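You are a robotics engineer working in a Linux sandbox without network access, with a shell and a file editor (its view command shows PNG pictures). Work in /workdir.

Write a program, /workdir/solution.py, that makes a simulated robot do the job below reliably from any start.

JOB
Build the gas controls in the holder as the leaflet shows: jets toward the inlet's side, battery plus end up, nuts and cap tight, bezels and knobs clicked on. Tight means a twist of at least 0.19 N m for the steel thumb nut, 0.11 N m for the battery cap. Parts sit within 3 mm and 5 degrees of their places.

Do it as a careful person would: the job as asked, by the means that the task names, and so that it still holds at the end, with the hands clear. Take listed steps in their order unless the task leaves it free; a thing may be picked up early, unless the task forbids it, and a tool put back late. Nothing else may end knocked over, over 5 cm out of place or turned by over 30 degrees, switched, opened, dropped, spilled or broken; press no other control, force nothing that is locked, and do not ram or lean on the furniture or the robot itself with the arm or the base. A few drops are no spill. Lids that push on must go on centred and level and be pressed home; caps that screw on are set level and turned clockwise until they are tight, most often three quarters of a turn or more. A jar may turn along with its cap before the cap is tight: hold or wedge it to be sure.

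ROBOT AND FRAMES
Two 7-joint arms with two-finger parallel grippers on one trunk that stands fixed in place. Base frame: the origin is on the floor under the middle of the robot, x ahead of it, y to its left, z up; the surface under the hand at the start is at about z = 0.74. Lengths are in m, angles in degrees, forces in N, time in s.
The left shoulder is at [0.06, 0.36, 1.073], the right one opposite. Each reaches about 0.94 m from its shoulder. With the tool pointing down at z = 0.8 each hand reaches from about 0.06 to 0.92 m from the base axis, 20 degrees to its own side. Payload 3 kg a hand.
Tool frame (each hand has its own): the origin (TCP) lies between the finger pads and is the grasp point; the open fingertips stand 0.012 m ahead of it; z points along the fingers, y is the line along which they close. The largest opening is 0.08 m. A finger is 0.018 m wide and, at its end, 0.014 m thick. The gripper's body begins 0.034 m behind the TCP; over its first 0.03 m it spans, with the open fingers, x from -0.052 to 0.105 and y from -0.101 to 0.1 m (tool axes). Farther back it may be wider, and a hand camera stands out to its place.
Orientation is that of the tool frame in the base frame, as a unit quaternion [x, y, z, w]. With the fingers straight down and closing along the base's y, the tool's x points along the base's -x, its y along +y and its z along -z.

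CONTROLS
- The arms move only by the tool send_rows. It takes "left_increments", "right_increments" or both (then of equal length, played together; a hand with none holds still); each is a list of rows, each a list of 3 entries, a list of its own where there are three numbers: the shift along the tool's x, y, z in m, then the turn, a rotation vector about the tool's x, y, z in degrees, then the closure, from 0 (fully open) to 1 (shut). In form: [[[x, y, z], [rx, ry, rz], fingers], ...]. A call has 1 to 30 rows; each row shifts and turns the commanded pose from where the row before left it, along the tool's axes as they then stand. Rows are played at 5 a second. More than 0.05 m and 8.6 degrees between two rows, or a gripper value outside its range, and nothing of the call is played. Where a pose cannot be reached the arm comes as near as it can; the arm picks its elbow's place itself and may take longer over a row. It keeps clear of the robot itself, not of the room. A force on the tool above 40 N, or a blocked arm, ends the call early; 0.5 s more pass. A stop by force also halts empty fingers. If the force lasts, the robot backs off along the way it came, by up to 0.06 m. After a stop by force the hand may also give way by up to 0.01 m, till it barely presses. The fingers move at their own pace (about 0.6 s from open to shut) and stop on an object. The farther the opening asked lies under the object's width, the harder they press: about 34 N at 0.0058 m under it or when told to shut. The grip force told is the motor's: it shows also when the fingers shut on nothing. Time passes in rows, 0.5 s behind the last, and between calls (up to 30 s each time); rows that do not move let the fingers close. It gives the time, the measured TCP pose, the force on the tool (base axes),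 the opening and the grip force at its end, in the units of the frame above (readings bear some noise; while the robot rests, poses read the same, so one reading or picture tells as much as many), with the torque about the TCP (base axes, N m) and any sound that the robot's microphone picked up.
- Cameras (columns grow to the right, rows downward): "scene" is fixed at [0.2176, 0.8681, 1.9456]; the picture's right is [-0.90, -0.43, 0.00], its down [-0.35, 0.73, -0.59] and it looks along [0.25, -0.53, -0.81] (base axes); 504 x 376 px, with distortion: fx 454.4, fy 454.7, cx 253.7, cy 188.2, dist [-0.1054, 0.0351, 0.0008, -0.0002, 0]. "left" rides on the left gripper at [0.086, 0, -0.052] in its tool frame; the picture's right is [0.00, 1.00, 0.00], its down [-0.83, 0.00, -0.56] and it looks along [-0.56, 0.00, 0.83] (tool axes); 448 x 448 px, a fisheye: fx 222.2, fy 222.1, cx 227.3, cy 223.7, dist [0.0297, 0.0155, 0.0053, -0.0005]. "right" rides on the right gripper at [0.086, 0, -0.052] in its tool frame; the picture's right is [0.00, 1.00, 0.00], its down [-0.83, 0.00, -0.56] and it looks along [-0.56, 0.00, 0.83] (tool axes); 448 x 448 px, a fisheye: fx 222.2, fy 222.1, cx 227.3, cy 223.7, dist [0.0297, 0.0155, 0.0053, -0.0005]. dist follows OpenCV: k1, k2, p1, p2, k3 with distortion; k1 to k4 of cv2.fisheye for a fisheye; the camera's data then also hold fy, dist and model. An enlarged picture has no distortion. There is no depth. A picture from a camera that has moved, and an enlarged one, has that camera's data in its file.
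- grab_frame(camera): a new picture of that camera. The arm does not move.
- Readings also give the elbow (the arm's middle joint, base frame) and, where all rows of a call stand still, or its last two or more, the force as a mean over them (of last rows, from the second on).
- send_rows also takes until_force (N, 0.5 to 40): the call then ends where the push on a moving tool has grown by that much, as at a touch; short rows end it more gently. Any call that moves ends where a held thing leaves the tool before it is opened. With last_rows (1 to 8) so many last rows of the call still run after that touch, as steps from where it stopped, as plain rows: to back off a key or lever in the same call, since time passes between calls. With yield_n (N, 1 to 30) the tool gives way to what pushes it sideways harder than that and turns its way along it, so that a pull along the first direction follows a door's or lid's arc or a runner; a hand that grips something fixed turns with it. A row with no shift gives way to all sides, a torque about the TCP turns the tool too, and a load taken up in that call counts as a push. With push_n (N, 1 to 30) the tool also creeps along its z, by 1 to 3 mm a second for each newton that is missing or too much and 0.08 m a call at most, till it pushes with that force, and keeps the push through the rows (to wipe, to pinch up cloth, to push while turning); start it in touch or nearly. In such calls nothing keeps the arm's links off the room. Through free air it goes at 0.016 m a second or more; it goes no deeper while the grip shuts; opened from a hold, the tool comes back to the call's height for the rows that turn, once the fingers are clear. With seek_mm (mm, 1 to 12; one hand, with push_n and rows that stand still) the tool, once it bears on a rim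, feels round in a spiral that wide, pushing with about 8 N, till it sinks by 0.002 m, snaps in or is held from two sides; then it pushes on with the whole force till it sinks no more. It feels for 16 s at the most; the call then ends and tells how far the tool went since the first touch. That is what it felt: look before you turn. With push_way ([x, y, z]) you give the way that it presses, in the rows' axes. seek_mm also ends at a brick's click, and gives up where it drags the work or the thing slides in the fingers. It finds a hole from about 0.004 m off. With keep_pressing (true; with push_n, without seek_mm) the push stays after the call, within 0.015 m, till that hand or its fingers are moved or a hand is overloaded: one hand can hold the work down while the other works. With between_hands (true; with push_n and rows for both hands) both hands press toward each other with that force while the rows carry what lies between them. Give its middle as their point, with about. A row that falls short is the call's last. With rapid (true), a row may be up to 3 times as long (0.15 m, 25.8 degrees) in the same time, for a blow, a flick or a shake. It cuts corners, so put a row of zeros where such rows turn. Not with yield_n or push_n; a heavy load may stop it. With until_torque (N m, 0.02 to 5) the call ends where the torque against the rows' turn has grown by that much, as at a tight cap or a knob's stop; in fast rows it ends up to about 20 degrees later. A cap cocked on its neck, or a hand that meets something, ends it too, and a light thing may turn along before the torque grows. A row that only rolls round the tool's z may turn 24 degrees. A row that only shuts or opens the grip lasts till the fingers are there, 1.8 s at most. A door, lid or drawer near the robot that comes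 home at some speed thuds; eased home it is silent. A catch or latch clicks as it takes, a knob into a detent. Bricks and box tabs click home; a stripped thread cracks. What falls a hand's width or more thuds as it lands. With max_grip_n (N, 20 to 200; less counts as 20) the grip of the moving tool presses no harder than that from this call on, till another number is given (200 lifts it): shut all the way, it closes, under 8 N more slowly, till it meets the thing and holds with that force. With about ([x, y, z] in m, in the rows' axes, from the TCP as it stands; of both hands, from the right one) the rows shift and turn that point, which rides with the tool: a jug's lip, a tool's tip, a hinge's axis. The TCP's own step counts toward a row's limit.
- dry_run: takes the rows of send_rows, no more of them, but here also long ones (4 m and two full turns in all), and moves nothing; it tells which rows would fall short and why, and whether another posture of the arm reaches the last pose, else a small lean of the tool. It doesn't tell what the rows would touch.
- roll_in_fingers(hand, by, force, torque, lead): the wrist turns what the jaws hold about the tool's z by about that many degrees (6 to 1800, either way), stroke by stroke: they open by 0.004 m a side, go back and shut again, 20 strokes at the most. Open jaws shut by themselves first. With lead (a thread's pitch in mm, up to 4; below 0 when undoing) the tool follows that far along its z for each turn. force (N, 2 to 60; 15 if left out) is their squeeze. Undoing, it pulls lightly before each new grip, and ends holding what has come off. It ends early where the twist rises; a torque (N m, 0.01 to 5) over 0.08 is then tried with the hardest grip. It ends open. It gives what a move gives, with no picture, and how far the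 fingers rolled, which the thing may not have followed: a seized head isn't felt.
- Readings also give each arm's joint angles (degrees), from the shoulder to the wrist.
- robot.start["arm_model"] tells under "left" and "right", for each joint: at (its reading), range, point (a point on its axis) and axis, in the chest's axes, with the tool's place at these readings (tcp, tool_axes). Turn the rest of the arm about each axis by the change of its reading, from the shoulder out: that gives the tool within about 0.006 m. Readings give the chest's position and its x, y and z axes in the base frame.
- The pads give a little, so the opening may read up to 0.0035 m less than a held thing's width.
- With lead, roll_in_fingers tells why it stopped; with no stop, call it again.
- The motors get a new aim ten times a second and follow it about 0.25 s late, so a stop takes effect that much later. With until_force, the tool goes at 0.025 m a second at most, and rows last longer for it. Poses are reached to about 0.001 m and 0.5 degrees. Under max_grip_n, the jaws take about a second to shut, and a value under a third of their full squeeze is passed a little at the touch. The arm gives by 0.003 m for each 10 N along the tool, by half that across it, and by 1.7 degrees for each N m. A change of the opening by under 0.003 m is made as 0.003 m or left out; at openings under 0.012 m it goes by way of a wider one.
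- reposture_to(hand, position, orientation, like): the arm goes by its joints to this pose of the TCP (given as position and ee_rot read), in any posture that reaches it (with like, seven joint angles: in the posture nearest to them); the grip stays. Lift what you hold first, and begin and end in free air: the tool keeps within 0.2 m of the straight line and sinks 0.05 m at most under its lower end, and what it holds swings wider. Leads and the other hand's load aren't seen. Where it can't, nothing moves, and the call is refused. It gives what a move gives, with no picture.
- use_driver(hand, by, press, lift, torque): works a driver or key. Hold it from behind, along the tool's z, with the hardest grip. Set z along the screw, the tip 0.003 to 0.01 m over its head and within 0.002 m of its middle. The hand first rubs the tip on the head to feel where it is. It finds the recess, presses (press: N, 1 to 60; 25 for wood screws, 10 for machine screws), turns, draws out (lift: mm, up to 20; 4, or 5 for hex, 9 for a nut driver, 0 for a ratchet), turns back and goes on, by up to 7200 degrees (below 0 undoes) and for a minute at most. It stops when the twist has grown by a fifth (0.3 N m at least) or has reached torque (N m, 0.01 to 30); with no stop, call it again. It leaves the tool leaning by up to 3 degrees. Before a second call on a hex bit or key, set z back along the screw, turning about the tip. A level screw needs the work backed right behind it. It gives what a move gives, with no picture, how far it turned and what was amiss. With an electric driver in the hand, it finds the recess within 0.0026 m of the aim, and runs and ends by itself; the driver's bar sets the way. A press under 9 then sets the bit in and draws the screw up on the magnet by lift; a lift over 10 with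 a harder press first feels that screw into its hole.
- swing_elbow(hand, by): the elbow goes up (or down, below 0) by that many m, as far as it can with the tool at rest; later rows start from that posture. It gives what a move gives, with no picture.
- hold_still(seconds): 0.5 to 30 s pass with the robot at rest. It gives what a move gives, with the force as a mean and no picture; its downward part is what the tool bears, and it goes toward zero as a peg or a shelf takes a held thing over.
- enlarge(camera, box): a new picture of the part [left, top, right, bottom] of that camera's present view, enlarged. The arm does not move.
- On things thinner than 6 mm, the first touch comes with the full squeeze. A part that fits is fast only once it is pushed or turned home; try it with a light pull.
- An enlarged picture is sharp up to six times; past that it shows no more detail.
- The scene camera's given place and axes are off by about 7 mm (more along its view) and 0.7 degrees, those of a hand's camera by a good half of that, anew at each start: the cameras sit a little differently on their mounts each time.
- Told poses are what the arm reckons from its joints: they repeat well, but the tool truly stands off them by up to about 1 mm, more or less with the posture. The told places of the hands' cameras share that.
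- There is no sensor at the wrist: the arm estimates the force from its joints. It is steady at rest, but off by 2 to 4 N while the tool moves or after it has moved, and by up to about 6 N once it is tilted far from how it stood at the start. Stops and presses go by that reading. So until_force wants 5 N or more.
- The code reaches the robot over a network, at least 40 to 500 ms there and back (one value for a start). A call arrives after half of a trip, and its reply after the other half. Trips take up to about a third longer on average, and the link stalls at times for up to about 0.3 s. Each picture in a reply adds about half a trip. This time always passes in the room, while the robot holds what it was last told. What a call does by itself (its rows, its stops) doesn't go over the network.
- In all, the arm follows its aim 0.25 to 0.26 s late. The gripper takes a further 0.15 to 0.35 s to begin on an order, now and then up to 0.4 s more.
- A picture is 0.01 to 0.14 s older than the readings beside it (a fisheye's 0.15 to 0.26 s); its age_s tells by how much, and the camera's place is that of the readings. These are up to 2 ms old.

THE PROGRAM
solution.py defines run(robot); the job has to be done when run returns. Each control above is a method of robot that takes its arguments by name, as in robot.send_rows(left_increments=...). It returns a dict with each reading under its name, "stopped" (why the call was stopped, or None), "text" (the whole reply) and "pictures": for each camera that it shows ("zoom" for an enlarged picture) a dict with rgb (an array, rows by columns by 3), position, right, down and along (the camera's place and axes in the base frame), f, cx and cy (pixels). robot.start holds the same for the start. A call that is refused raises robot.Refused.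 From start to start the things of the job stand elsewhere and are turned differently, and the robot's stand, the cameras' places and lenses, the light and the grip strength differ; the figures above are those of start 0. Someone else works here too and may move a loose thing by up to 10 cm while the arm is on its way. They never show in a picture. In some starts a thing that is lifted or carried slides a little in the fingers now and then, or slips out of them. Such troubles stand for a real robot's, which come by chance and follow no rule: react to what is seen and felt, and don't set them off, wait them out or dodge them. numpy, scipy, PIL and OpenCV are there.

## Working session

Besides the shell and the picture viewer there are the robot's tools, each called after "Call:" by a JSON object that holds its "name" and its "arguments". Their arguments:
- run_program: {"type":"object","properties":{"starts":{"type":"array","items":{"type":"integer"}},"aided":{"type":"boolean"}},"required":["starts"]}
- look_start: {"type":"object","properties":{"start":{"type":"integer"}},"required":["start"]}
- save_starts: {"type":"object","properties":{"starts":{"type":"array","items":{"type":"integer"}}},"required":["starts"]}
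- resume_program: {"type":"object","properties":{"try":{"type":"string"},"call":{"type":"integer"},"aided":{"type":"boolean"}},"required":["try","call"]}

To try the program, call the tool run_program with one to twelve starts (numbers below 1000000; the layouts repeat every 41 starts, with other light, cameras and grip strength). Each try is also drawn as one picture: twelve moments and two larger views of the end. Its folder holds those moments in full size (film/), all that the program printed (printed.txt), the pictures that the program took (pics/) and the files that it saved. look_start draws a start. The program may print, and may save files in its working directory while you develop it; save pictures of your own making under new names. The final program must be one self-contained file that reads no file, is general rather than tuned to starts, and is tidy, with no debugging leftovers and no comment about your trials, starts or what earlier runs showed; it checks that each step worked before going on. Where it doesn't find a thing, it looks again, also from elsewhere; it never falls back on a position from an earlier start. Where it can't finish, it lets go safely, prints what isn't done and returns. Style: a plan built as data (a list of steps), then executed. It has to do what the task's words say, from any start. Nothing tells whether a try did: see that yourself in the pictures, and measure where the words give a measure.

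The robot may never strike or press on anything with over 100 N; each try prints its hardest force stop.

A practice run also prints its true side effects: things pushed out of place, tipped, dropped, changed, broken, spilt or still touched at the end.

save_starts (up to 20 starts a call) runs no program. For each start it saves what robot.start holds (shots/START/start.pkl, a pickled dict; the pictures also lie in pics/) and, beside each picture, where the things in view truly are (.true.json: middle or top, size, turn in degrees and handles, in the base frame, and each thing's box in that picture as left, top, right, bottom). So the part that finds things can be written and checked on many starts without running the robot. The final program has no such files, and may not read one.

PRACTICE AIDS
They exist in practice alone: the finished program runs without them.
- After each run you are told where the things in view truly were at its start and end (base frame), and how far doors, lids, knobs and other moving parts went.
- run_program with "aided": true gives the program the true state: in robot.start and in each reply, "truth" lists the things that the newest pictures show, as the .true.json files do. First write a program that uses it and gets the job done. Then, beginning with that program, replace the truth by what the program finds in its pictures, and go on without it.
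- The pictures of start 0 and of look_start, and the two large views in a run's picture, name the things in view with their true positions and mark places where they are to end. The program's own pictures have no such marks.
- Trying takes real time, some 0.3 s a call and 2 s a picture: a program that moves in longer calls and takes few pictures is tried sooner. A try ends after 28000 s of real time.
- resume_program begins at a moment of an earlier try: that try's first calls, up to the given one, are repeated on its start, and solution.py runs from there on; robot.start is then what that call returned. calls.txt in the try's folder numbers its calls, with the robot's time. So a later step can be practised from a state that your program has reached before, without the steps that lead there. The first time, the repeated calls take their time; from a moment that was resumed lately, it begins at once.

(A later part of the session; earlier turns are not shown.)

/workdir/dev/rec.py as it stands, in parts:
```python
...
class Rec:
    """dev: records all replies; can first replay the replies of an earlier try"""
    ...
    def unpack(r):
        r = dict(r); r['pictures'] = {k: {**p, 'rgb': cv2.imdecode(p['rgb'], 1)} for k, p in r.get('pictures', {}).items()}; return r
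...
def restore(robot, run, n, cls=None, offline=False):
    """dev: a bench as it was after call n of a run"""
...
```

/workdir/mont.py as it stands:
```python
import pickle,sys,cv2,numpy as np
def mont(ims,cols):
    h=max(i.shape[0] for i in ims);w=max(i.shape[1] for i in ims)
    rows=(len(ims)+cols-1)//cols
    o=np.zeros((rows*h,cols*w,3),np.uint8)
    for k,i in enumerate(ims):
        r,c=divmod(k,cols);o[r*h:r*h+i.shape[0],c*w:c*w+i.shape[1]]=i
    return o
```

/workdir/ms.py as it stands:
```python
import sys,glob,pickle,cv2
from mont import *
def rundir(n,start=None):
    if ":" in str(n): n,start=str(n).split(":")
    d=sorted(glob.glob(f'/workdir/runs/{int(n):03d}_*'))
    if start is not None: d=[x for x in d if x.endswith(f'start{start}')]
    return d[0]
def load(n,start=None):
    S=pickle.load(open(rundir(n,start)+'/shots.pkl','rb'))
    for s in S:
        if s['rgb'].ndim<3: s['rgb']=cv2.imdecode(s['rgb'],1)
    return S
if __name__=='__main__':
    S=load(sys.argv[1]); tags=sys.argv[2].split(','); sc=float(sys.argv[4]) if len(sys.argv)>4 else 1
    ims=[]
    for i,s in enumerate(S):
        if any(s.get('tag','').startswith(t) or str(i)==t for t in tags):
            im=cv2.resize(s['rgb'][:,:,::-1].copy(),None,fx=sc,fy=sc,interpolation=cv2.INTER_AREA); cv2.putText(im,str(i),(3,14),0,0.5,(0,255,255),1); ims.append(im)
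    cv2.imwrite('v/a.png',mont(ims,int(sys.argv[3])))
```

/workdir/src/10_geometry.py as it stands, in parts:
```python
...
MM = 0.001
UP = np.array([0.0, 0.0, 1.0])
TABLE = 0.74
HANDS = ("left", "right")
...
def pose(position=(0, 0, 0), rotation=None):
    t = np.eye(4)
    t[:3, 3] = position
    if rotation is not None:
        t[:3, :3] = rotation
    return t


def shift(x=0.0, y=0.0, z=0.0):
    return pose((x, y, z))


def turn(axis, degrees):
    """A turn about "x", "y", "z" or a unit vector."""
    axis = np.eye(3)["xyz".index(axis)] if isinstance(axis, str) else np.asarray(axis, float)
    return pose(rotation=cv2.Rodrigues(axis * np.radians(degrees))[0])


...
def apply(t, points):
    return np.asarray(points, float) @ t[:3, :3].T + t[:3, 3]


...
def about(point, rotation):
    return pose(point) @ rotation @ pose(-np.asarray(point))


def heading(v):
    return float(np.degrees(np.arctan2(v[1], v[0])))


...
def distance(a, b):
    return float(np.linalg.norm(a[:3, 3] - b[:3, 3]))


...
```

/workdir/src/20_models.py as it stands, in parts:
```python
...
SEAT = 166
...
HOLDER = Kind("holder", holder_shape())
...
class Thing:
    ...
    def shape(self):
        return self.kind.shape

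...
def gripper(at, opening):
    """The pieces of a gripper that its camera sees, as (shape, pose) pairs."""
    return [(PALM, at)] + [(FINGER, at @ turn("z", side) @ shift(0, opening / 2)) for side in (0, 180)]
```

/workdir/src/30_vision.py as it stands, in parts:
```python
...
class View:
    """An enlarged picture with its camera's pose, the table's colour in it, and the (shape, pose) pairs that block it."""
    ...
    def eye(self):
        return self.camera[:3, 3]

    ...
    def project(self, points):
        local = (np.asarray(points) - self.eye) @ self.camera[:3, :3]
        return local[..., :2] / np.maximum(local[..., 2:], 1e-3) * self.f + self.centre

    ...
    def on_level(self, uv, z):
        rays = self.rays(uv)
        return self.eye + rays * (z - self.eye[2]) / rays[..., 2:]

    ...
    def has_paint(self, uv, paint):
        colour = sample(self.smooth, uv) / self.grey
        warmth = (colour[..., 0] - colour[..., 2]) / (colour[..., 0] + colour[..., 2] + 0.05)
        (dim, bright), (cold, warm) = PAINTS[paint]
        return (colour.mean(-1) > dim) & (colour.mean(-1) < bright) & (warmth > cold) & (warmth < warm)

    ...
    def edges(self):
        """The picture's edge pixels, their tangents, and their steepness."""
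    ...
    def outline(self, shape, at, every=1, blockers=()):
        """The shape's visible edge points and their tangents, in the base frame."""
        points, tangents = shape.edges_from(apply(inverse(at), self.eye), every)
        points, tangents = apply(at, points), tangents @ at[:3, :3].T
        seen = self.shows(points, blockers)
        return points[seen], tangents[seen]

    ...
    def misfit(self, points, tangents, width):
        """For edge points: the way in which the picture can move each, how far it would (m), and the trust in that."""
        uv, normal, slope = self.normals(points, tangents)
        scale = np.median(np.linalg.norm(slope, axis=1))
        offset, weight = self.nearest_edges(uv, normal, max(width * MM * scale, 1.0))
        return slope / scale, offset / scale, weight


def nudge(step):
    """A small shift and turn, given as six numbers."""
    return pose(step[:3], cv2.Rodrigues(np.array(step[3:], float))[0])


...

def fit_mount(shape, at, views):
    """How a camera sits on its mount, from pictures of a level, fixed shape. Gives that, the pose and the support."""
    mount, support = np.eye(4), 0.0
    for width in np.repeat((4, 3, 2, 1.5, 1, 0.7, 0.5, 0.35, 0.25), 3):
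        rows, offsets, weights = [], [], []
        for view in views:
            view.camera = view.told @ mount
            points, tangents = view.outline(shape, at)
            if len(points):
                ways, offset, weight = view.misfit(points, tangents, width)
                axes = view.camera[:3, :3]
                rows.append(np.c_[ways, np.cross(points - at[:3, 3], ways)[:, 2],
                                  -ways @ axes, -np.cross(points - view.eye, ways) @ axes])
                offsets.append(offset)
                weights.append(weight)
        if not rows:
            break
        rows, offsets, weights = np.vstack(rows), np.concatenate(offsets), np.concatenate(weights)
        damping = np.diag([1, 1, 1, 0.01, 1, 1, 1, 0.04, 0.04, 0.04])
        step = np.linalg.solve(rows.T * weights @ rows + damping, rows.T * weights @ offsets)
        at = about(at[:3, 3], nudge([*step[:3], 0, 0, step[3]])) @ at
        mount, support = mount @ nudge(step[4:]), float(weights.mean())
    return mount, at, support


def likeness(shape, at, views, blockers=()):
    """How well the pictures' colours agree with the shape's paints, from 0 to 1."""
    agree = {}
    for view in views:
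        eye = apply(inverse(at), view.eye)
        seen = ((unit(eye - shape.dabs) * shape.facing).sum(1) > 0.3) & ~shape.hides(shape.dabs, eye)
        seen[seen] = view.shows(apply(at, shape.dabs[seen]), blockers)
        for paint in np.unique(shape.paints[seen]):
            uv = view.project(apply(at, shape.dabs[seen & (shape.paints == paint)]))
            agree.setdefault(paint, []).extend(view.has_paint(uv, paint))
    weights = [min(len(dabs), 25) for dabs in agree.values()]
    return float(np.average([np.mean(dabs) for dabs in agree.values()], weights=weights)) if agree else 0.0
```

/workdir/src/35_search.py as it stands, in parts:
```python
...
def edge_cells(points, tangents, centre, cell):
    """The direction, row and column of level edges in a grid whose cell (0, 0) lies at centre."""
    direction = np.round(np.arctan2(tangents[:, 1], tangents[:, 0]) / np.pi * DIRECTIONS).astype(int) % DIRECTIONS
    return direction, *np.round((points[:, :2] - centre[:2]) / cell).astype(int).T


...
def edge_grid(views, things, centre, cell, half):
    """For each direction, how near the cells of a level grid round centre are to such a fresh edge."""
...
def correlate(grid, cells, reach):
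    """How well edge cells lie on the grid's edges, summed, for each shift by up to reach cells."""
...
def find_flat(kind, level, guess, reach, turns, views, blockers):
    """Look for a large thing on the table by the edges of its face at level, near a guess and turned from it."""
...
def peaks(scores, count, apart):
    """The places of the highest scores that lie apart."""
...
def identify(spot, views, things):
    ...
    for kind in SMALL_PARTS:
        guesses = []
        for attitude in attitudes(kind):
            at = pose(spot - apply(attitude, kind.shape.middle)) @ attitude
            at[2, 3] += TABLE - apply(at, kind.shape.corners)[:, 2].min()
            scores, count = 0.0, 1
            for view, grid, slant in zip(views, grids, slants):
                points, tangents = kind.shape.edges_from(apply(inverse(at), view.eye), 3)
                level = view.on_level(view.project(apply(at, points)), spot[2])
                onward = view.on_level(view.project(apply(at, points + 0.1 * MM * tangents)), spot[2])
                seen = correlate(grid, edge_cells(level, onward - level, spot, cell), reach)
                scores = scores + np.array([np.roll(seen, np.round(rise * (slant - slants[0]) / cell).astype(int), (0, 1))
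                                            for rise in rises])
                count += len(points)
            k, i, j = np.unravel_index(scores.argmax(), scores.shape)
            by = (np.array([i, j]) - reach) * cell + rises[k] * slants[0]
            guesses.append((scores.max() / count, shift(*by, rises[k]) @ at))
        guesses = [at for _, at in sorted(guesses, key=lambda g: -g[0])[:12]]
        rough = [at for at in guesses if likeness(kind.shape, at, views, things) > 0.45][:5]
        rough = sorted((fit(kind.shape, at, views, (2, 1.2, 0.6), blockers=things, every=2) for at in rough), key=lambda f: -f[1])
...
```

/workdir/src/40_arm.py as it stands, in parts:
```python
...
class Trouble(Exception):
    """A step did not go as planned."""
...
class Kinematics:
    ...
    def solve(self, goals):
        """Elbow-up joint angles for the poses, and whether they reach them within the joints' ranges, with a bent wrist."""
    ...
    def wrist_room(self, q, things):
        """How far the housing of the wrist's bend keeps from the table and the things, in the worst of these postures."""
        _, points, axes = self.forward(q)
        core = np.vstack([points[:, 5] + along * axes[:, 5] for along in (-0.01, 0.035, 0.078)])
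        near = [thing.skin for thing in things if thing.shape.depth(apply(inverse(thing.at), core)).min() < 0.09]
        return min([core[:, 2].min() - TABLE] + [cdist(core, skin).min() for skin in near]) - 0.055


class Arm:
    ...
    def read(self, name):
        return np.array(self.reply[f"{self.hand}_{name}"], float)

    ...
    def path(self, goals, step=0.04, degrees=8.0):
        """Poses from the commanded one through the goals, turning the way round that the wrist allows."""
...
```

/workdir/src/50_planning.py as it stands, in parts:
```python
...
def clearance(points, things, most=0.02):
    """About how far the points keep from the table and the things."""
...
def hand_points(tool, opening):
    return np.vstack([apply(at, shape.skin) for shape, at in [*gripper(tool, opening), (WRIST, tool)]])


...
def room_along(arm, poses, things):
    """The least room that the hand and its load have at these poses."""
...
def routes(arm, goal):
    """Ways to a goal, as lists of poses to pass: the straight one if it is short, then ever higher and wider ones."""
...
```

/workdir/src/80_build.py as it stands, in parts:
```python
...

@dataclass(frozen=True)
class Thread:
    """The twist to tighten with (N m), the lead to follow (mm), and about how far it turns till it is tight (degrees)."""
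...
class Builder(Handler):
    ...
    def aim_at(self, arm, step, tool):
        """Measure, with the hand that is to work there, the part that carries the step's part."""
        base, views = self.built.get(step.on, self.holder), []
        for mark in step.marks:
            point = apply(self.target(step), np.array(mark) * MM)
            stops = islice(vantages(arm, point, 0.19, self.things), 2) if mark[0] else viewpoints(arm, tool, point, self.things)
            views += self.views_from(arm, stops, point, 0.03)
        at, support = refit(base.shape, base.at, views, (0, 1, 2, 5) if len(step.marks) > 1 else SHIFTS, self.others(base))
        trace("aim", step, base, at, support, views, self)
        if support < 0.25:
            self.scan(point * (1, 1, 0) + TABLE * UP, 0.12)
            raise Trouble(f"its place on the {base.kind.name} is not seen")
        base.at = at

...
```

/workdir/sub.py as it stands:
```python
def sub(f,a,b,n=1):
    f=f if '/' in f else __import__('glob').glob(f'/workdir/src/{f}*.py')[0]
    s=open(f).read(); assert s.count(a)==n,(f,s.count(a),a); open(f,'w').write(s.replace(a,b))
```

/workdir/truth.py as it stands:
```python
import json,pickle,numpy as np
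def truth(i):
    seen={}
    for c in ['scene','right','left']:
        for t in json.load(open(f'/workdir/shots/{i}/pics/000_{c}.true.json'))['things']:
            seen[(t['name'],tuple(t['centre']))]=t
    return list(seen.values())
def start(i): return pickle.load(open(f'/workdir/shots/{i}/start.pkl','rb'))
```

View /workdir/v/a.png

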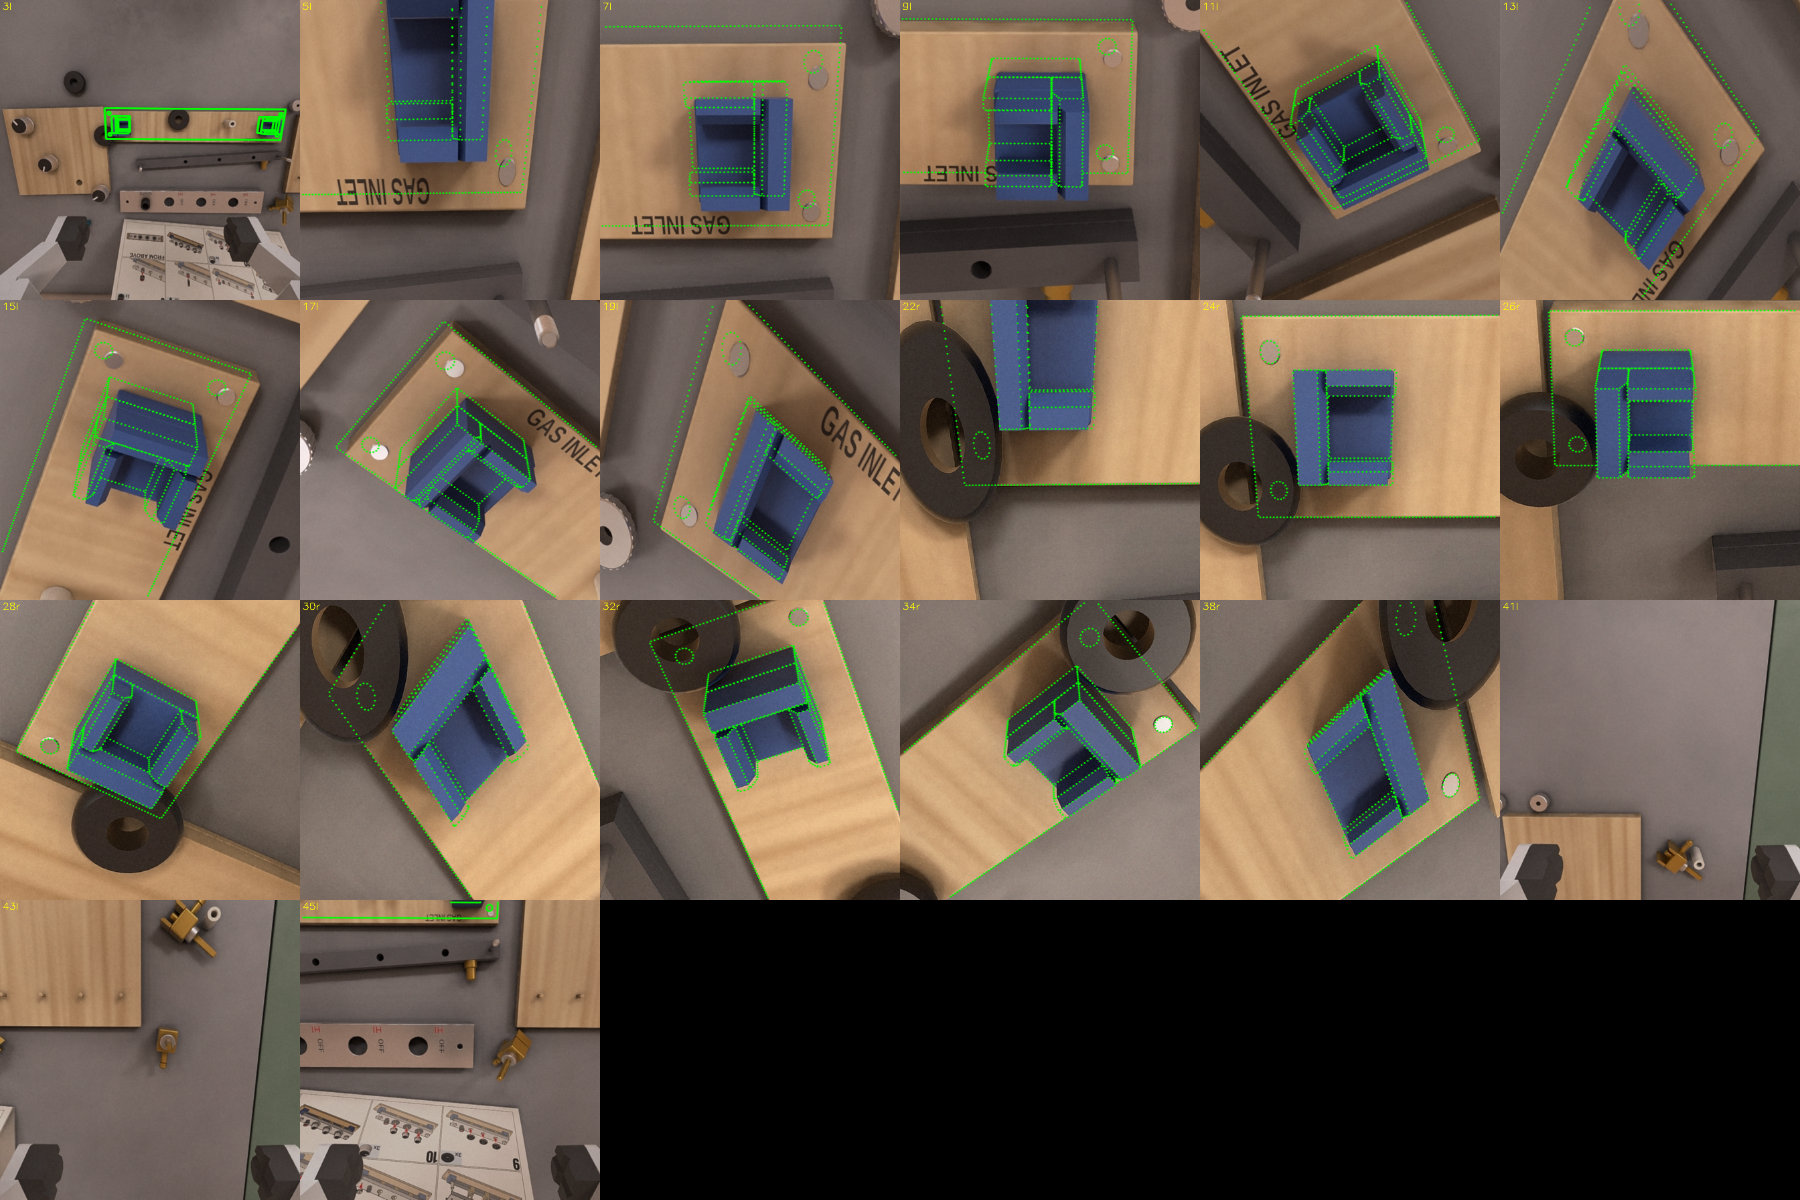

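```bash
cd /workdir && cat > dev/cal.py <<'E'
from dv import *
import multiprocessing as mp
def data(run):
    log=pickle.load(open(f'/workdir/runs/{run}/log.pkl','rb'))
    out={}
    for n,(nm,k,r) in enumerate(log[:50]):
        if nm=='enlarge':
            v=View(Rec.unpack(r)['pictures']['zoom']); h=k['camera']
            g=[x[2][h+'_finger_gap'] for x in log[:n] if h+'_finger_gap' in x[2]][-1]; v.blockers=gripper(v.tool,g)
            out.setdefault(h,[]).append(v)
    wide=out['left'][0]; wide.grey=np.median(wide.rgb,axis=(0,1))
    f0={h:np.median([v.f for v in vs[1:6]]) for h,vs in out.items()}
    cal={h:[v for v in vs[:10] if v.f>0.6*f0[h]][:8] for h,vs in out.items()}
    return wide,cal
def first_guess(view):
    blue = view.has_paint(np.indices(view.rgb.shape[:2]).T, "blue").T
    _, _, sizes, middles = cv2.connectedComponentsWithStats(blue.T.astype(np.uint8))
    blue = view.has_paint(np.indices(view.rgb.shape[:2]).T, "blue").T
    seats = view.on_level(middles[1:][sizes[1:, cv2.CC_STAT_AREA] > 100], TABLE + 0.032)
    for a, b in product(seats, seats):
        if a[1] > b[1] and abs(np.linalg.norm(a - b) - 2 * SEAT * MM) < 0.025:
            guess = pose(((a + b) / 2 * (1, 1, 0)) + TABLE * UP) @ turn("z", heading(b - a))
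            match = find_flat(HOLDER, 12 * MM, guess, 0.02, np.arange(-3, 3.1, 1), [view], [])
            if match.support > 0.25 and match.likeness > 0.6: return match.thing.at
def one(run):
    try: wide,cal=data(run)
    except Exception as e: return f'{run} {e!r}'
    at=first_guess(wide); s=run
    if at is None: return run+' no holder'
    for h in HANDS:
        t0=time.process_time(); m,at2,sup=fit_mount(HOLDER.shape,at,cal[h])
        s+=f' | {h[0]}{len(cal[h])} sup {sup:.2f} m {(m[:3,3]*1e3).round(1)} d {((at2-at)[:3,3]*1e3).round(1)} z {at2[2,3]:.4f} {time.process_time()-t0:.1f}s'; at=at2
    return s
if __name__=='__main__':
    runs=[d.split('/')[-2] for d in sorted(glob.glob('/workdir/runs/02[0-8]_start*/log.pkl'))]
    seen=set(); runs=[r for r in runs[::-1] if not (r[4:] in seen or seen.add(r[4:]))]
    with mp.Pool(4) as p:
        for s in p.imap(one,runs): print(s,flush=True)
E
nproc; ./py dev/cal.py
```

```text
2
028_start9 | l8 sup 0.59 m [ 2.9 -2.6 -7. ] d [-3.8  0.6 -0.9] z 0.7391 1.6s | r7 sup 0.52 m [-0.4  1.   6. ] d [0.7 0.2 0.6] z 0.7397 1.4s
028_start7 | l8 sup 0.32 m [-0.8  0.8 -8.7] d [-0.3 -5.9 -0. ] z 0.7400 1.6s | r7 sup 0.31 m [-1.   8.3 -1.7] d [-5.5 -2.1 -6.1] z 0.7338 1.4s
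028_start6 | l8 sup 0.51 m [-0.9 -0.1 -5. ] d [ 5.  -6.8 -0.3] z 0.7397 1.6s | r7 sup 0.46 m [1.1 4.5 2.9] d [ 1.   0.2 -0.8] z 0.7389 1.4s
028_start4 | l8 sup 0.59 m [-1.5  1.1  8. ] d [ 2.1 -7.2 -0.7] z 0.7393 1.6s | r7 sup 0.51 m [ 2.1 -2.9  0. ] d [-1.2 -0.5 -0.1] z 0.7392 1.5s
028_start3 | l8 sup 0.47 m [-1.   2.1 -0. ] d [ 1.6 -0.9 -0.4] z 0.7396 1.4s | r7 sup 0.54 m [-4.8 -1.5  2.6] d [ 0.8  0.1 -0.5] z 0.7391 1.3s
028_start2 | l8 sup 0.56 m [ 1.2 -0.1 -6.8] d [-2.2 -4.3 -0.9] z 0.7391 1.5s | r7 sup 0.53 m [ 0.6 -2.  -8.2] d [-0.3 -1.6  0.5] z 0.7396 1.5s
028_start16 | l8 sup 0.61 m [-2.2 -2.8  6.3] d [-4.3 -4.4  0.2] z 0.7402 1.5s | r7 sup 0.55 m [ 1.7  4.2 -5. ] d [ 0.9 -0.   0.5] z 0.7407 1.4s
028_start15 | l8 sup 0.57 m [ 3.4 -0.3 -4.9] d [ 1.6 -1.1 -0.6] z 0.7394 1.3s | r7 sup 0.54 m [3.2 2.6 0. ] d [-1.5  0.1  0.1] z 0.7395 1.7s
028_start13 | l8 sup 0.59 m [-2.1 -1.3 -4. ] d [-1.9  3.  -0.3] z 0.7397 1.7s | r7 sup 0.58 m [ 3.1 -4.2  9.2] d [-0.4  0.9 -1.1] z 0.7387 1.3s
028_start12 | l8 sup 0.60 m [ 0.9  4.6 -5.2] d [ 1.9 -0.5 -1.3] z 0.7387 1.6s | r7 sup 0.58 m [2.9 3.7 2.7] d [1.  1.2 0.1] z 0.7387 1.2s
028_start11 | l8 sup 0.58 m [-1.5  2.5  0.1] d [-0.1 -3.8 -1. ] z 0.7390 1.5s | r7 sup 0.57 m [ 2.3 -3.  -6.5] d [-0.4  0.9  0.1] z 0.7390 1.2s
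028_start0 | l8 sup 0.57 m [ 1.9 -2.1 -1.8] d [-2.4  3.2 -0.9] z 0.7391 1.6s | r7 sup 0.54 m [0.6 3.3 0.9] d [ 0.2 -0.8  0.1] z 0.7392 1.2s
027_start8 | l8 sup 0.60 m [-1.5 -5.1  4.1] d [-6.6 -0.7 -0.2] z 0.7398 1.2s | r7 sup 0.60 m [ 5.3 -1.8  2. ] d [-0.5 -0.8 -1.2] z 0.7386 1.2s
027_start27 | l8 sup 0.51 m [-6.8 -1.7 -3.1] d [ 1.2 -8.9 -0.6] z 0.7394 1.3s | r7 sup 0.55 m [ 2.2  1.7 -6.1] d [-0.9  0.3 -0.8] z 0.7387 1.3s
027_start24 | l8 sup 0.60 m [ 0.5 -1.5  3.1] d [ 1.4  5.8 -1. ] z 0.7390 1.2s | r7 sup 0.55 m [-0.9 -1.3 -4. ] d [-0.6  0.8  0.4] z 0.7395 1.2s
027_start14 | l8 sup 0.62 m [-0.3 -4.7  2. ] d [-1.5  1.  -0.5] z 0.7395 1.2s | r7 sup 0.53 m [ 1.6  4.1 -1.9] d [-0.3  1.6 -0.4] z 0.7392 1.2s
026_start20 | l8 sup 0.60 m [ 2.2 -1.8 -5.7] d [ 1.6  3.6 -1.2] z 0.7388 1.6s | r7 sup 0.55 m [ 0.4 -4.5  1.2] d [ 2.  -0.8  0.6] z 0.7394 1.4s
023_start5 | l8 sup 0.56 m [-0.3  1.4 -6.2] d [ 1.7 -0.5 -0.7] z 0.7393 2.0s | r7 sup 0.49 m [-0.3  0.   2.5] d [-0.7  1.1  0.3] z 0.7396 1.5s
022_start10 | l8 sup 0.58 m [-2.   1.2 -2. ] d [ 1.8 -4.5 -0.6] z 0.7394 1.6s | r7 sup 0.54 m [-0.2  1.6  0.4] d [ 0.5  0.8 -0.3] z 0.7392 1.3s
022_start1 | l8 sup 0.56 m [-3.2 -2.4  9.1] d [-2.6 -7.6 -0.4] z 0.7396 1.9s | r7 sup 0.57 m [ 0.6 -1.4  0.1] d [-0.7 -1.3 -0.3] z 0.7393 1.7s
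021_start26 KeyError('left')
```

```bash
cd /workdir && cat > dev/cal2.py <<'E'
exec(open('/workdir/dev/cal.py').read().split("def one")[0])
def fm(shape, at, views, widths, mount=np.eye(4), stiff=1):
    support=0
    for width in widths:
        rows, offsets, weights = [], [], []
        for view in views:
            view.camera = view.told @ mount
            points, tangents = view.outline(shape, at, 1+2*(width>1))
            if len(points):
                ways, offset, weight = view.misfit(points, tangents, width)
                axes = view.camera[:3, :3]
                rows.append(np.c_[ways, np.cross(points - at[:3, 3], ways)[:, 2], -ways @ axes, -np.cross(points - view.eye, ways) @ axes])
                offsets.append(offset); weights.append(weight)
        rows, offsets, weights = np.vstack(rows), np.concatenate(offsets), np.concatenate(weights)
        damping = np.diag([1, 1, 1, 0.01, 1, 1, 1, 0.04, 0.04, 0.04])*(1+ stiff*max(width-1,0))
        step = np.linalg.solve(rows.T * weights @ rows + damping, rows.T * weights @ offsets)
        at = about(at[:3, 3], nudge([*step[:3], 0, 0, step[3]])) @ at
        mount, support = mount @ nudge(step[4:]), float(weights.mean())
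    return mount, at, support
TAIL=(4, 3, 2, 1.5, 1, 0.7, 0.5, 0.35, 0.25)
V={'old':lambda at,vs:fm(HOLDER.shape,at,vs,np.repeat(TAIL,3),stiff=0),
   'wide':lambda at,vs:fm(HOLDER.shape,at,vs,np.repeat((12,9,7,5.5)+TAIL,3),stiff=0),
   'wide6':lambda at,vs:fm(HOLDER.shape,at,vs,np.r_[np.geomspace(12,1,50),np.repeat(TAIL[5:],3)],stiff=0),
   'wide6s':lambda at,vs:fm(HOLDER.shape,at,vs,np.r_[np.geomspace(12,1,50),np.repeat(TAIL[5:],3)],stiff=3),}
def one(run):
    wide,cal=data(run); at0=first_guess(wide); rng=np.random.default_rng(1); s=run
    vs=cal['left']; m,at,sup=V['wide6'](at0,vs); s+=f' {sup:.2f} {(m[:3,3]*1e3).round(1)}'
    told=[v.told@m for v in vs]; res={k:0 for k in V}
    for i in range(4):
        e=nudge([*rng.normal(0,0.006,3),*rng.normal(0,0.007,3)]); a=shift(*rng.normal(0,0.006,2),0.0007)@at
        for v,t in zip(vs,told): v.told=t@e
        for k,f in V.items(): res[k]+=int(np.linalg.norm((e@f(a,vs)[0])[:3,3])<0.001)
    return s+str(res)
if __name__=='__main__':
    with mp.Pool(2) as p:
        for s in p.imap(one,['028_start7','028_start6','028_start3','027_start27','022_start1','026_start20']): print(s,flush=True)
E
time ./py dev/cal2.py
```

```text
multiprocessing.pool.RemoteTraceback: 
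"""
Traceback (most recent call last):
  File "/workdir/dev/cal2.py", line 32, in one
    for k,f in V.items(): res[k]+=int(np.linalg.norm((e@f(a,vs)[0])[:3,3])<0.001)
                                                        ~^^^^^^
  File "/workdir/dev/cal2.py", line 22, in <lambda>
    'wide':lambda at,vs:fm(HOLDER.shape,at,vs,np.repeat((12,9,7,5.5)+TAIL,3),stiff=0),
                        ~~^^^^^^^^^^^^^^^^^^^^^^^^^^^^^^^^^^^^^^^^^^^^^^^^^^^^^^^^^^^
  File "/workdir/dev/cal2.py", line 14, in fm
    rows, offsets, weights = np.vstack(rows), np.concatenate(offsets), np.concatenate(weights)
                             ~~~~~~~~~^^^^^^
ValueError: need at least one array to concatenate
"""

The above exception was the direct cause of the following exception:

Traceback (most recent call last):
  File "/workdir/dev/cal2.py", line 36, in <module>
    for s in p.imap(one,['028_start7','028_start6','028_start3','027_start27','022_start1','026_start20']): print(s,flush=True)
             ~~~~~~^^^^^^^^^^^^^^^^^^^^^^^^^^^^^^^^^^^^^^^^^^^^^^^^^^^^^^^^^^^^^^^^^^^^^^^^^^^^^^^^^^^^^^^
ValueError: need at least one array to concatenate

real	0m5.715s
user	0m9.343s
sys	0m0.441s
```

```bash
cd /workdir && cat > dev/cal2.py <<'E'
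exec(open('/workdir/dev/cal.py').read().split("def one")[0])
def seen_shift(view, points, tangents, cell=MM, reach=24):
    centre = points.mean(0)
    level, onward = (view.on_level(view.project(p), centre[2]) for p in (points, points + 0.1 * MM * tangents))
    scores = correlate(edge_grid([view], [], centre, cell, reach + 70), edge_cells(level, onward - level, centre, cell), reach)
    return (*(np.array(peaks(scores, 1, 0)[0]) - reach) * cell, 0.0)
def fm(shape, at, views, widths, mount=np.eye(4)):
    support=0
    for width in widths:
        rows, offsets, weights = [], [], []
        for view in views:
            view.camera = view.told @ mount
            points, tangents = view.outline(shape, at)
            if len(points):
                ways, offset, weight = view.misfit(points, tangents, width or 1)
                if not width: offset, weight = ways @ seen_shift(view, points[::3], tangents[::3]), np.full(len(ways),0.1)
                axes = view.camera[:3, :3]
                rows.append(np.c_[ways, np.cross(points - at[:3, 3], ways)[:, 2], -ways @ axes, -np.cross(points - view.eye, ways) @ axes])
                offsets.append(offset); weights.append(weight)
        if not rows: break
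        rows, offsets, weights = np.vstack(rows), np.concatenate(offsets), np.concatenate(weights)
        damping = np.diag([1, 1, 1, 0.01, 1, 1, 1, 0.04, 0.04, 0.04])
        step = np.linalg.solve(rows.T * weights @ rows + damping, rows.T * weights @ offsets)
        at = about(at[:3, 3], nudge([*step[:3], 0, 0, step[3]])) @ at
        mount, support = mount @ nudge(step[4:]), float(weights.mean())
    return mount, at, support
TAIL=(4, 3, 2, 1.5, 1, 0.7, 0.5, 0.35, 0.25)
V={'old':lambda at,vs:fm(HOLDER.shape,at,vs,np.repeat(TAIL,3)),
   'corr':lambda at,vs:fm(HOLDER.shape,at,vs,np.repeat((0,)+TAIL[2:],3)),}
def one(run):
    wide,cal=data(run); at0=first_guess(wide); rng=np.random.default_rng(1); s=run
    for h in HANDS:
        vs=cal[h]; m,at,sup=V['corr'](at0,vs); s+=f' | {sup:.2f} {(m[:3,3]*1e3).round(1)}'; at0=at
        told=[v.told@m for v in vs]; res={k:0 for k in V}
        for i in range(5):
            e=nudge([*rng.normal(0,0.006,3),*rng.normal(0,0.007,3)]); a=shift(*rng.normal(0,0.006,2),0.0007)@at
            for v,t in zip(vs,told): v.told=t@e
            for k,f in V.items(): res[k]+=int(np.linalg.norm((e@f(a,vs)[0])[:3,3])<0.001)
        s+=str(res)
    return s
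if __name__=='__main__':
    with mp.Pool(2) as p:
        for s in p.imap(one,['028_start7','028_start6','028_start3','027_start27','022_start1','026_start20']): print(s,flush=True)
E
time ./py dev/cal2.py
```

```text
028_start7 | 0.57 [-3.1 -1.4 -9.9]{'old': 2, 'corr': 5} | 0.55 [-0.9  6.2 -7.7]{'old': 2, 'corr': 5}
028_start6 | 0.51 [-0.9 -0.1 -5. ]{'old': 3, 'corr': 5} | 0.46 [1.1 4.5 2.9]{'old': 3, 'corr': 5}
028_start3 | 0.47 [-1.   2.1 -0. ]{'old': 1, 'corr': 5} | 0.54 [-4.8 -1.5  2.6]{'old': 2, 'corr': 5}
027_start27 | 0.51 [-6.8 -1.7 -3.1]{'old': 2, 'corr': 5} | 0.55 [ 2.2  1.7 -6.1]{'old': 3, 'corr': 5}
022_start1 | 0.56 [-3.2 -2.4  9.1]{'old': 3, 'corr': 5} | 0.57 [ 0.6 -1.4  0.1]{'old': 3, 'corr': 5}
026_start20 | 0.60 [ 2.2 -1.8 -5.7]{'old': 3, 'corr': 5} | 0.55 [ 0.4 -4.5  1.2]{'old': 2, 'corr': 5}
real	1m30.680s
user	2m56.245s
sys	0m0.725s
```

```bash
cd /workdir && ./py - <<'E'
from sub import sub
import re
s=open('src/30_vision.py').read()
a=s.index('def fit_mount'); b=s.index('def likeness')
old=s[a:b]; open('src/30_vision.py','w').write(s[:a]+s[b:])
new='''def fit_mount(shape, at, views):
    """How a camera sits on its mount, from pictures of a level, fixed shape. Gives that, the pose and the support."""
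    mount, support = np.eye(4), 0.0
    for stage, width in enumerate(np.repeat((3, 2, 1.5, 1, 0.7, 0.5, 0.35, 0.25), 3)):
        rows, offsets, weights = [], [], []
        for view in views:
            view.camera = view.told @ mount
            points, tangents = view.outline(shape, at)
            if len(points):
                ways, offset, weight = view.misfit(points, tangents, width)
                if stage < 3:
                    offset, weight = ways @ seen_shift(view, points[::3], tangents[::3]), np.full(len(ways), 0.1)
                axes = view.camera[:3, :3]
                rows.append(np.c_[ways, np.cross(points - at[:3, 3], ways)[:, 2],
                                  -ways @ axes, -np.cross(points - view.eye, ways) @ axes])
                offsets.append(offset)
                weights.append(weight)
        if not rows:
            break
        rows, offsets, weights = np.vstack(rows), np.concatenate(offsets), np.concatenate(weights)
        damping = np.diag([1, 1, 1, 0.01, 1, 1, 1, 0.04, 0.04, 0.04])
        step = np.linalg.solve(rows.T * weights @ rows + damping, rows.T * weights @ offsets)
        at = about(at[:3, 3], nudge([*step[:3], 0, 0, step[3]])) @ at
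        mount, support = mount @ nudge(step[4:]), float(weights.mean())
    return mount, at, support


'''
sub('35','@dataclass\nclass Match:','''def overlap(view, grid, points, tangents, centre, cell, reach):
    """How well edge points, as the view shows them, lie on the edges of its grid, for each shift by up to reach cells."""
    level, onward = (view.on_level(view.project(p), centre[2]) for p in (points, points + 0.1 * MM * tangents))
    return correlate(grid, edge_cells(level, onward - level, centre, cell), reach)


def seen_shift(view, points, tangents, reach=24):
    """The level shift, of up to reach mm, that brings edge points best onto the view's edges."""
    centre = points.mean(0)
    scores = overlap(view, edge_grid([view], [], centre, MM, reach + 70), points, tangents, centre, MM, reach)
    return np.append(np.subtract(peaks(scores, 1, 0)[0], reach), 0) * MM


'''+new+'@dataclass\nclass Match:')
sub('35','''                level = view.on_level(view.project(apply(at, points)), spot[2])
                onward = view.on_level(view.project(apply(at, points + 0.1 * MM * tangents)), spot[2])
                seen = correlate(grid, edge_cells(level, onward - level, spot, cell), reach)
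''','''                seen = overlap(view, grid, apply(at, points), tangents @ at[:3, :3].T, spot, cell, reach)
''')
sub('60','''        if support < 0.25:
            raise Trouble(f"the {arm.hand} camera''','''        if support < 0.34:
            raise Trouble(f"the {arm.hand} camera''')
E
./py dev/cal.py | cut -c1-150; grep -n MARK runs/028_start16/full.txt | tail -3; grep -B3 -A6 "^== 8[5-9]" runs/028_start16/full.txt | cut -c1-200 | head -40
```

```text
028_start9 | l8 sup 0.59 m [ 2.9 -2.6 -7. ] d [-3.8  0.6 -0.9] z 0.7391 1.6s | r7 sup 0.52 m [-0.4  1.   6. ] d [0.7 0.2 0.6] z 0.7397 1.1s
028_start7 | l8 sup 0.57 m [-3.1 -1.4 -9.9] d [-4.2 -8.3 -0. ] z 0.7400 1.6s | r7 sup 0.55 m [-0.9  6.2 -7.7] d [-1.5  0.2 -1.2] z 0.7388 1.2s
028_start6 | l8 sup 0.51 m [-0.9 -0.1 -5. ] d [ 5.  -6.8 -0.3] z 0.7397 1.7s | r7 sup 0.46 m [1.1 4.5 2.9] d [ 1.   0.2 -0.8] z 0.7389 1.1s
028_start4 | l8 sup 0.59 m [-1.5  1.1  8. ] d [ 2.1 -7.2 -0.7] z 0.7393 1.5s | r7 sup 0.51 m [ 2.1 -2.9  0. ] d [-1.2 -0.5 -0.1] z 0.7392 1.1s
028_start3 | l8 sup 0.47 m [-1.   2.1 -0. ] d [ 1.6 -0.9 -0.4] z 0.7396 1.7s | r7 sup 0.54 m [-4.8 -1.5  2.6] d [ 0.8  0.1 -0.5] z 0.7391 1.5s
028_start2 | l8 sup 0.56 m [ 1.2 -0.1 -6.8] d [-2.2 -4.3 -0.9] z 0.7391 1.4s | r7 sup 0.53 m [ 0.6 -2.  -8.2] d [-0.3 -1.6  0.5] z 0.7396 1.1s
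028_start16 | l8 sup 0.61 m [-2.2 -2.8  6.3] d [-4.3 -4.4  0.2] z 0.7402 1.7s | r7 sup 0.55 m [ 1.7  4.2 -5. ] d [ 0.9 -0.   0.5] z 0.7407 1.4s
028_start15 | l8 sup 0.57 m [ 3.4 -0.3 -4.9] d [ 1.6 -1.1 -0.6] z 0.7394 1.7s | r7 sup 0.54 m [3.2 2.6 0. ] d [-1.5  0.1  0.1] z 0.7395 1.5s
028_start13 | l8 sup 0.59 m [-2.1 -1.3 -4. ] d [-1.9  3.  -0.3] z 0.7397 1.4s | r7 sup 0.58 m [ 3.1 -4.2  9.2] d [-0.4  0.9 -1.1] z 0.7387 1.2s
028_start12 | l8 sup 0.60 m [ 0.9  4.6 -5.2] d [ 1.9 -0.5 -1.3] z 0.7387 1.3s | r7 sup 0.58 m [2.9 3.7 2.7] d [1.  1.2 0.1] z 0.7387 1.3s
028_start11 | l8 sup 0.58 m [-1.5  2.5  0.1] d [-0.1 -3.8 -1. ] z 0.7390 1.5s | r7 sup 0.57 m [ 2.3 -3.  -6.5] d [-0.4  0.9  0.1] z 0.7390 1.7s
028_start0 | l8 sup 0.57 m [ 1.9 -2.1 -1.8] d [-2.4  3.2 -0.9] z 0.7391 1.5s | r7 sup 0.54 m [0.6 3.3 0.9] d [ 0.2 -0.8  0.1] z 0.7392 1.7s
027_start8 | l8 sup 0.60 m [-1.5 -5.1  4.1] d [-6.6 -0.7 -0.2] z 0.7398 1.4s | r7 sup 0.60 m [ 5.3 -1.8  2. ] d [-0.5 -0.8 -1.2] z 0.7386 1.9s
027_start27 | l8 sup 0.51 m [-6.8 -1.7 -3.1] d [ 1.2 -8.9 -0.6] z 0.7394 1.7s | r7 sup 0.55 m [ 2.2  1.7 -6.1] d [-0.9  0.3 -0.8] z 0.7387 1.5s
027_start24 | l8 sup 0.60 m [ 0.5 -1.5  3.1] d [ 1.4  5.8 -1. ] z 0.7390 1.7s | r7 sup 0.55 m [-0.9 -1.3 -4. ] d [-0.6  0.8  0.4] z 0.7395 1.7s
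027_start14 | l8 sup 0.62 m [-0.3 -4.7  2. ] d [-1.5  1.  -0.5] z 0.7395 2.0s | r7 sup 0.53 m [ 1.6  4.1 -1.9] d [-0.3  1.6 -0.4] z 0.7392 1.6s
026_start20 | l8 sup 0.60 m [ 2.2 -1.8 -5.7] d [ 1.6  3.6 -1.2] z 0.7388 1.8s | r7 sup 0.55 m [ 0.4 -4.5  1.2] d [ 2.  -0.8  0.6] z 0.7394 1.6s
023_start5 | l8 sup 0.56 m [-0.3  1.4 -6.2] d [ 1.7 -0.5 -0.7] z 0.7393 1.8s | r7 sup 0.49 m [-0.3  0.   2.5] d [-0.7  1.1  0.3] z 0.7396 1.7s
022_start10 | l8 sup 0.58 m [-2.   1.2 -2. ] d [ 1.8 -4.5 -0.6] z 0.7394 1.7s | r7 sup 0.54 m [-0.2  1.6  0.4] d [ 0.5  0.8 -0.3] z 0.7392 1.8s
022_start1 | l8 sup 0.56 m [-3.2 -2.4  9.1] d [-2.6 -7.6 -0.4] z 0.7396 1.9s | r7 sup 0.57 m [ 0.6 -1.4  0.1] d [-0.7 -1.3 -0.3] z 0.7393 1.6s
021_start26 KeyError('left')
271:MARK 882 t 2908
275:MARK 882 t 2909
279:MARK 882 t 2910
853 press at [ 0.06  0.12 -0.12] F [ 0.6 -2.5  2.6] T [ 0.14 -0.02 -0.02] gap 0.0376 ['stops so far: 1, the har', 'stop 14 (right hand): fo']
861 p20 at [ 0.67  0.59 -1.83] F [-0.1 -0.2  0.7] T [ 0.03 -0.16 -0.02] gap 0.0145 ['heard: snap', 'stops so far: 1, the har', 'stop 22 (right hand): fo']
MARK 862 t 2853
== 862 relocate knob right cost 10.0 from [ 0.378 -0.038  0.754] tilt 180 hold [0. 0. 3.] slant 150.0 yaw 142 lean 30 -> [ 0.439 -0.078  0.762] yaw 30 lean 51
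868 measure knob [ 0.3784 -0.037   0.7537] tilt 179.5 sup 0.48 like 0.95 [-0.26 -0.59 -0.  ] mm [  0.39   0.47 130.29] deg
872 grasp right err [ 0.35 -0.17 -0.78] mm [-0.06  0.24  0.19] deg
876 load gap 37.0 sup 0.51 d [0.09 0.13 0.36] [0.2  0.56 0.7 ]
882 TROUBLE ['advance', '<genexpr>', 'relocate', 'put_down', 'measure', 'views_from', 'travel', 'plan_route']
knob 3: no clear way for the right hand
MARK 882 t 2908
== 882 relocate knob left cost 7.8 from [ 0.432 -0.081  0.76 ] tilt 90 hold [ 0.  0. 15.] slant 80.0 yaw 30 lean 10 -> [ 0.43  -0.023  0.762] yaw -60 lean 53
882 TROUBLE ['advance', '<genexpr>', 'relocate', 'take', 'measure', 'views_from', 'travel', 'travel', 'plan_route']
knob 3: no clear way for the right hand
MARK 882 t 2909
== 882 relocate knob right cost 0.1 from [ 0.432 -0.081  0.76 ] tilt 90 hold [ 0.  0. 15.] slant 90.0 yaw 30 lean 0 -> [ 0.429 -0.084  0.76 ] yaw 30 lean 0
882 TROUBLE ['advance', '<genexpr>', 'relocate', 'take', 'measure', 'views_from', 'travel', 'plan_route']
knob 3: no clear way for the right hand
MARK 882 t 2910
== 882 relocate knob left cost 7.8 from [ 0.432 -0.081  0.76 ] tilt 90 hold [ 0.  0. 15.] slant 80.0 yaw 30 lean 10 -> [ 0.43  -0.023  0.762] yaw -60 lean 53
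882 TROUBLE ['advance', '<genexpr>', 'relocate', 'take', 'measure', 'views_from', 'travel', 'travel', 'plan_route']
Traceback (most recent call last):
  File "solution.py", line 2161, in g
    try: return f(*a)
                ~^^^^
  File "solution.py", line 1864, in advance
```

```bash
cd /workdir && ./py - <<'E'
from dv import *
rec,b=restore(None,'028_start16',882,Builder,True)
arm=b.arms[1]
print(arm.aim, arm.read('joint angles'))
q,ok=arm.kinematics.solve([arm.aim]); print(np.degrees(q).round(),ok)
print('wrist room', arm.kinematics.wrist_room(q,b.things), 'actual', arm.kinematics.wrist_room(np.radians([arm.read('joint angles')]),b.things))
print('room',room_along(arm,[arm.aim],b.things))
for t in b.things:
    c=clearance(hand_points(arm.aim,arm.opening),[t],0.03)
    if c<0.025: print(t.kind.name,t.middle,c)
for dz in (0.01,0.02,0.04,0.06,0.08,0.1):
    t=shift(0,0,dz)@arm.aim; q,ok=arm.kinematics.solve([t]); print(dz,ok,room_along(arm,[t],b.things),arm.kinematics.wrist_room(q,b.things))
goal=arm.rest; things=b.things
ends = [(end, room_along(arm, [end], things) - 2 * MM) for end in (arm.aim, goal)]
for route in list(routes(arm, goal))[:6]:
    poses = arm.path(route, 0.02, 5); q, reached = arm.kinematics.solve(poses)
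    wanted = [min(0.012, *(room + max(0.0, distance(tool, end) - 0.05) / 5 for end, room in ends)) for tool in poses]
    print(reached.all(), arm.kinematics.wrist_room(q, things), [(i,round(room_along(arm, [tool], things),4),round(l,4)) for i,(tool, l) in enumerate(zip(poses, wanted)) if room_along(arm, [tool], things)<=l])
E
sed -n '/^def gripper/,$p;/^FINGER/,/^def gripper/p' src/20_models.py | head -40
```

```text
[[-0.5393 -0.5078 -0.6718  0.4703]
 [-0.3246  0.8614 -0.3906 -0.0596]
 [ 0.7771  0.0075 -0.6294  0.7897]
 [ 0.      0.      0.      1.    ]] [25.2 49.9 11.6 88.8 -3.5 93.   7.8]
[[35. 49.  0. 88.  4. 93.  3.]] [ True]
wrist room 0.19277062771071213 actual 0.19056946493730348
room -0.0035258668117484626
strip [0.6393 0.0877 0.8278] -0.0035258668117484626
manifold [0.6514 0.0872 0.8019] 0.018142549417047744
nut [ 0.6393 -0.0728  0.8339] 0.012868428813523462
spacer [ 0.6397 -0.0722  0.8053] 0.021622778020316452
battery [ 0.6387 -0.0258  0.8373] -0.0004689047015222613
bezel [0.6393 0.0327 0.8286] 0.004020686045171681
cap [ 0.6391 -0.0256  0.8555] 1.6830965328338816e-06
valve [0.6513 0.0322 0.8123] 0.008198387410776144
knob [ 0.4321 -0.0815  0.7599] 0.021037130653799578
0.01 [ True] -0.0049306121579153345 0.20275717515504138
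0.02 [ True] -0.007667019894720384 0.21274470236068183
0.04 [ True] -0.0015935858149310166 0.23272166229587204
0.06 [ True] 0.011677207554763393 0.2526998129086348
0.08 [ True] 0.02 0.2726779599932673
0.1 [ True] 0.02 0.2926552904853667
True 0.2094026434020197 [(0, np.float64(-0.0066), np.float64(-0.0055))]
True 0.2094026434020197 [(0, np.float64(-0.0066), np.float64(-0.0055))]
True 0.2094026434020197 [(0, np.float64(-0.0066), np.float64(-0.0055))]
True 0.2094026434020197 [(0, np.float64(-0.0066), np.float64(-0.0055))]
True 0.2094026434020197 [(0, np.float64(-0.0066), np.float64(-0.0055))]
True 0.2094026434020197 [(0, np.float64(-0.0066), np.float64(-0.0055))]
FINGER = Shape("black", grain=3).box((-9, 9), (0, 14.5), (-9, 12), False).prism(
    [(8, -9), (16, -9), (27, -26), (27, -37), (8, -37)], 0, -10.5, 10.5, False).done()
PALM = Shape("white", grain=7).prism(
    [(-22, -32), (22, -32), (27, -42), (34, -100), (-34, -100), (-27, -42)], 1, -105, 105, False).done()
WRIST = Shape("black", grain=6).box((-54, -26), (-17, 17), (-87, -41), False).box((66, 109), (-17, 17), (-87, -42), False)
WRIST.lathe([(48, -100), (85, -125), (85, -150)], rings=()).done()


def gripper(at, opening):
def gripper(at, opening):
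    """The pieces of a gripper that its camera sees, as (shape, pose) pairs."""
    return [(PALM, at)] + [(FINGER, at @ turn("z", side) @ shift(0, opening / 2)) for side in (0, 180)]
```

```bash
cd /workdir && ./py - <<'E'
from dv import *
ims=[start(i)['pictures']['scene']['rgb'][:,:,::-1] for i in (1,3,4,7,11,16,20,25,29)]
cv2.imwrite('v/a.png',np.vstack([np.hstack(ims[k:k+3]) for k in (0,3,6)]))
E
```

```text
(no output)
```

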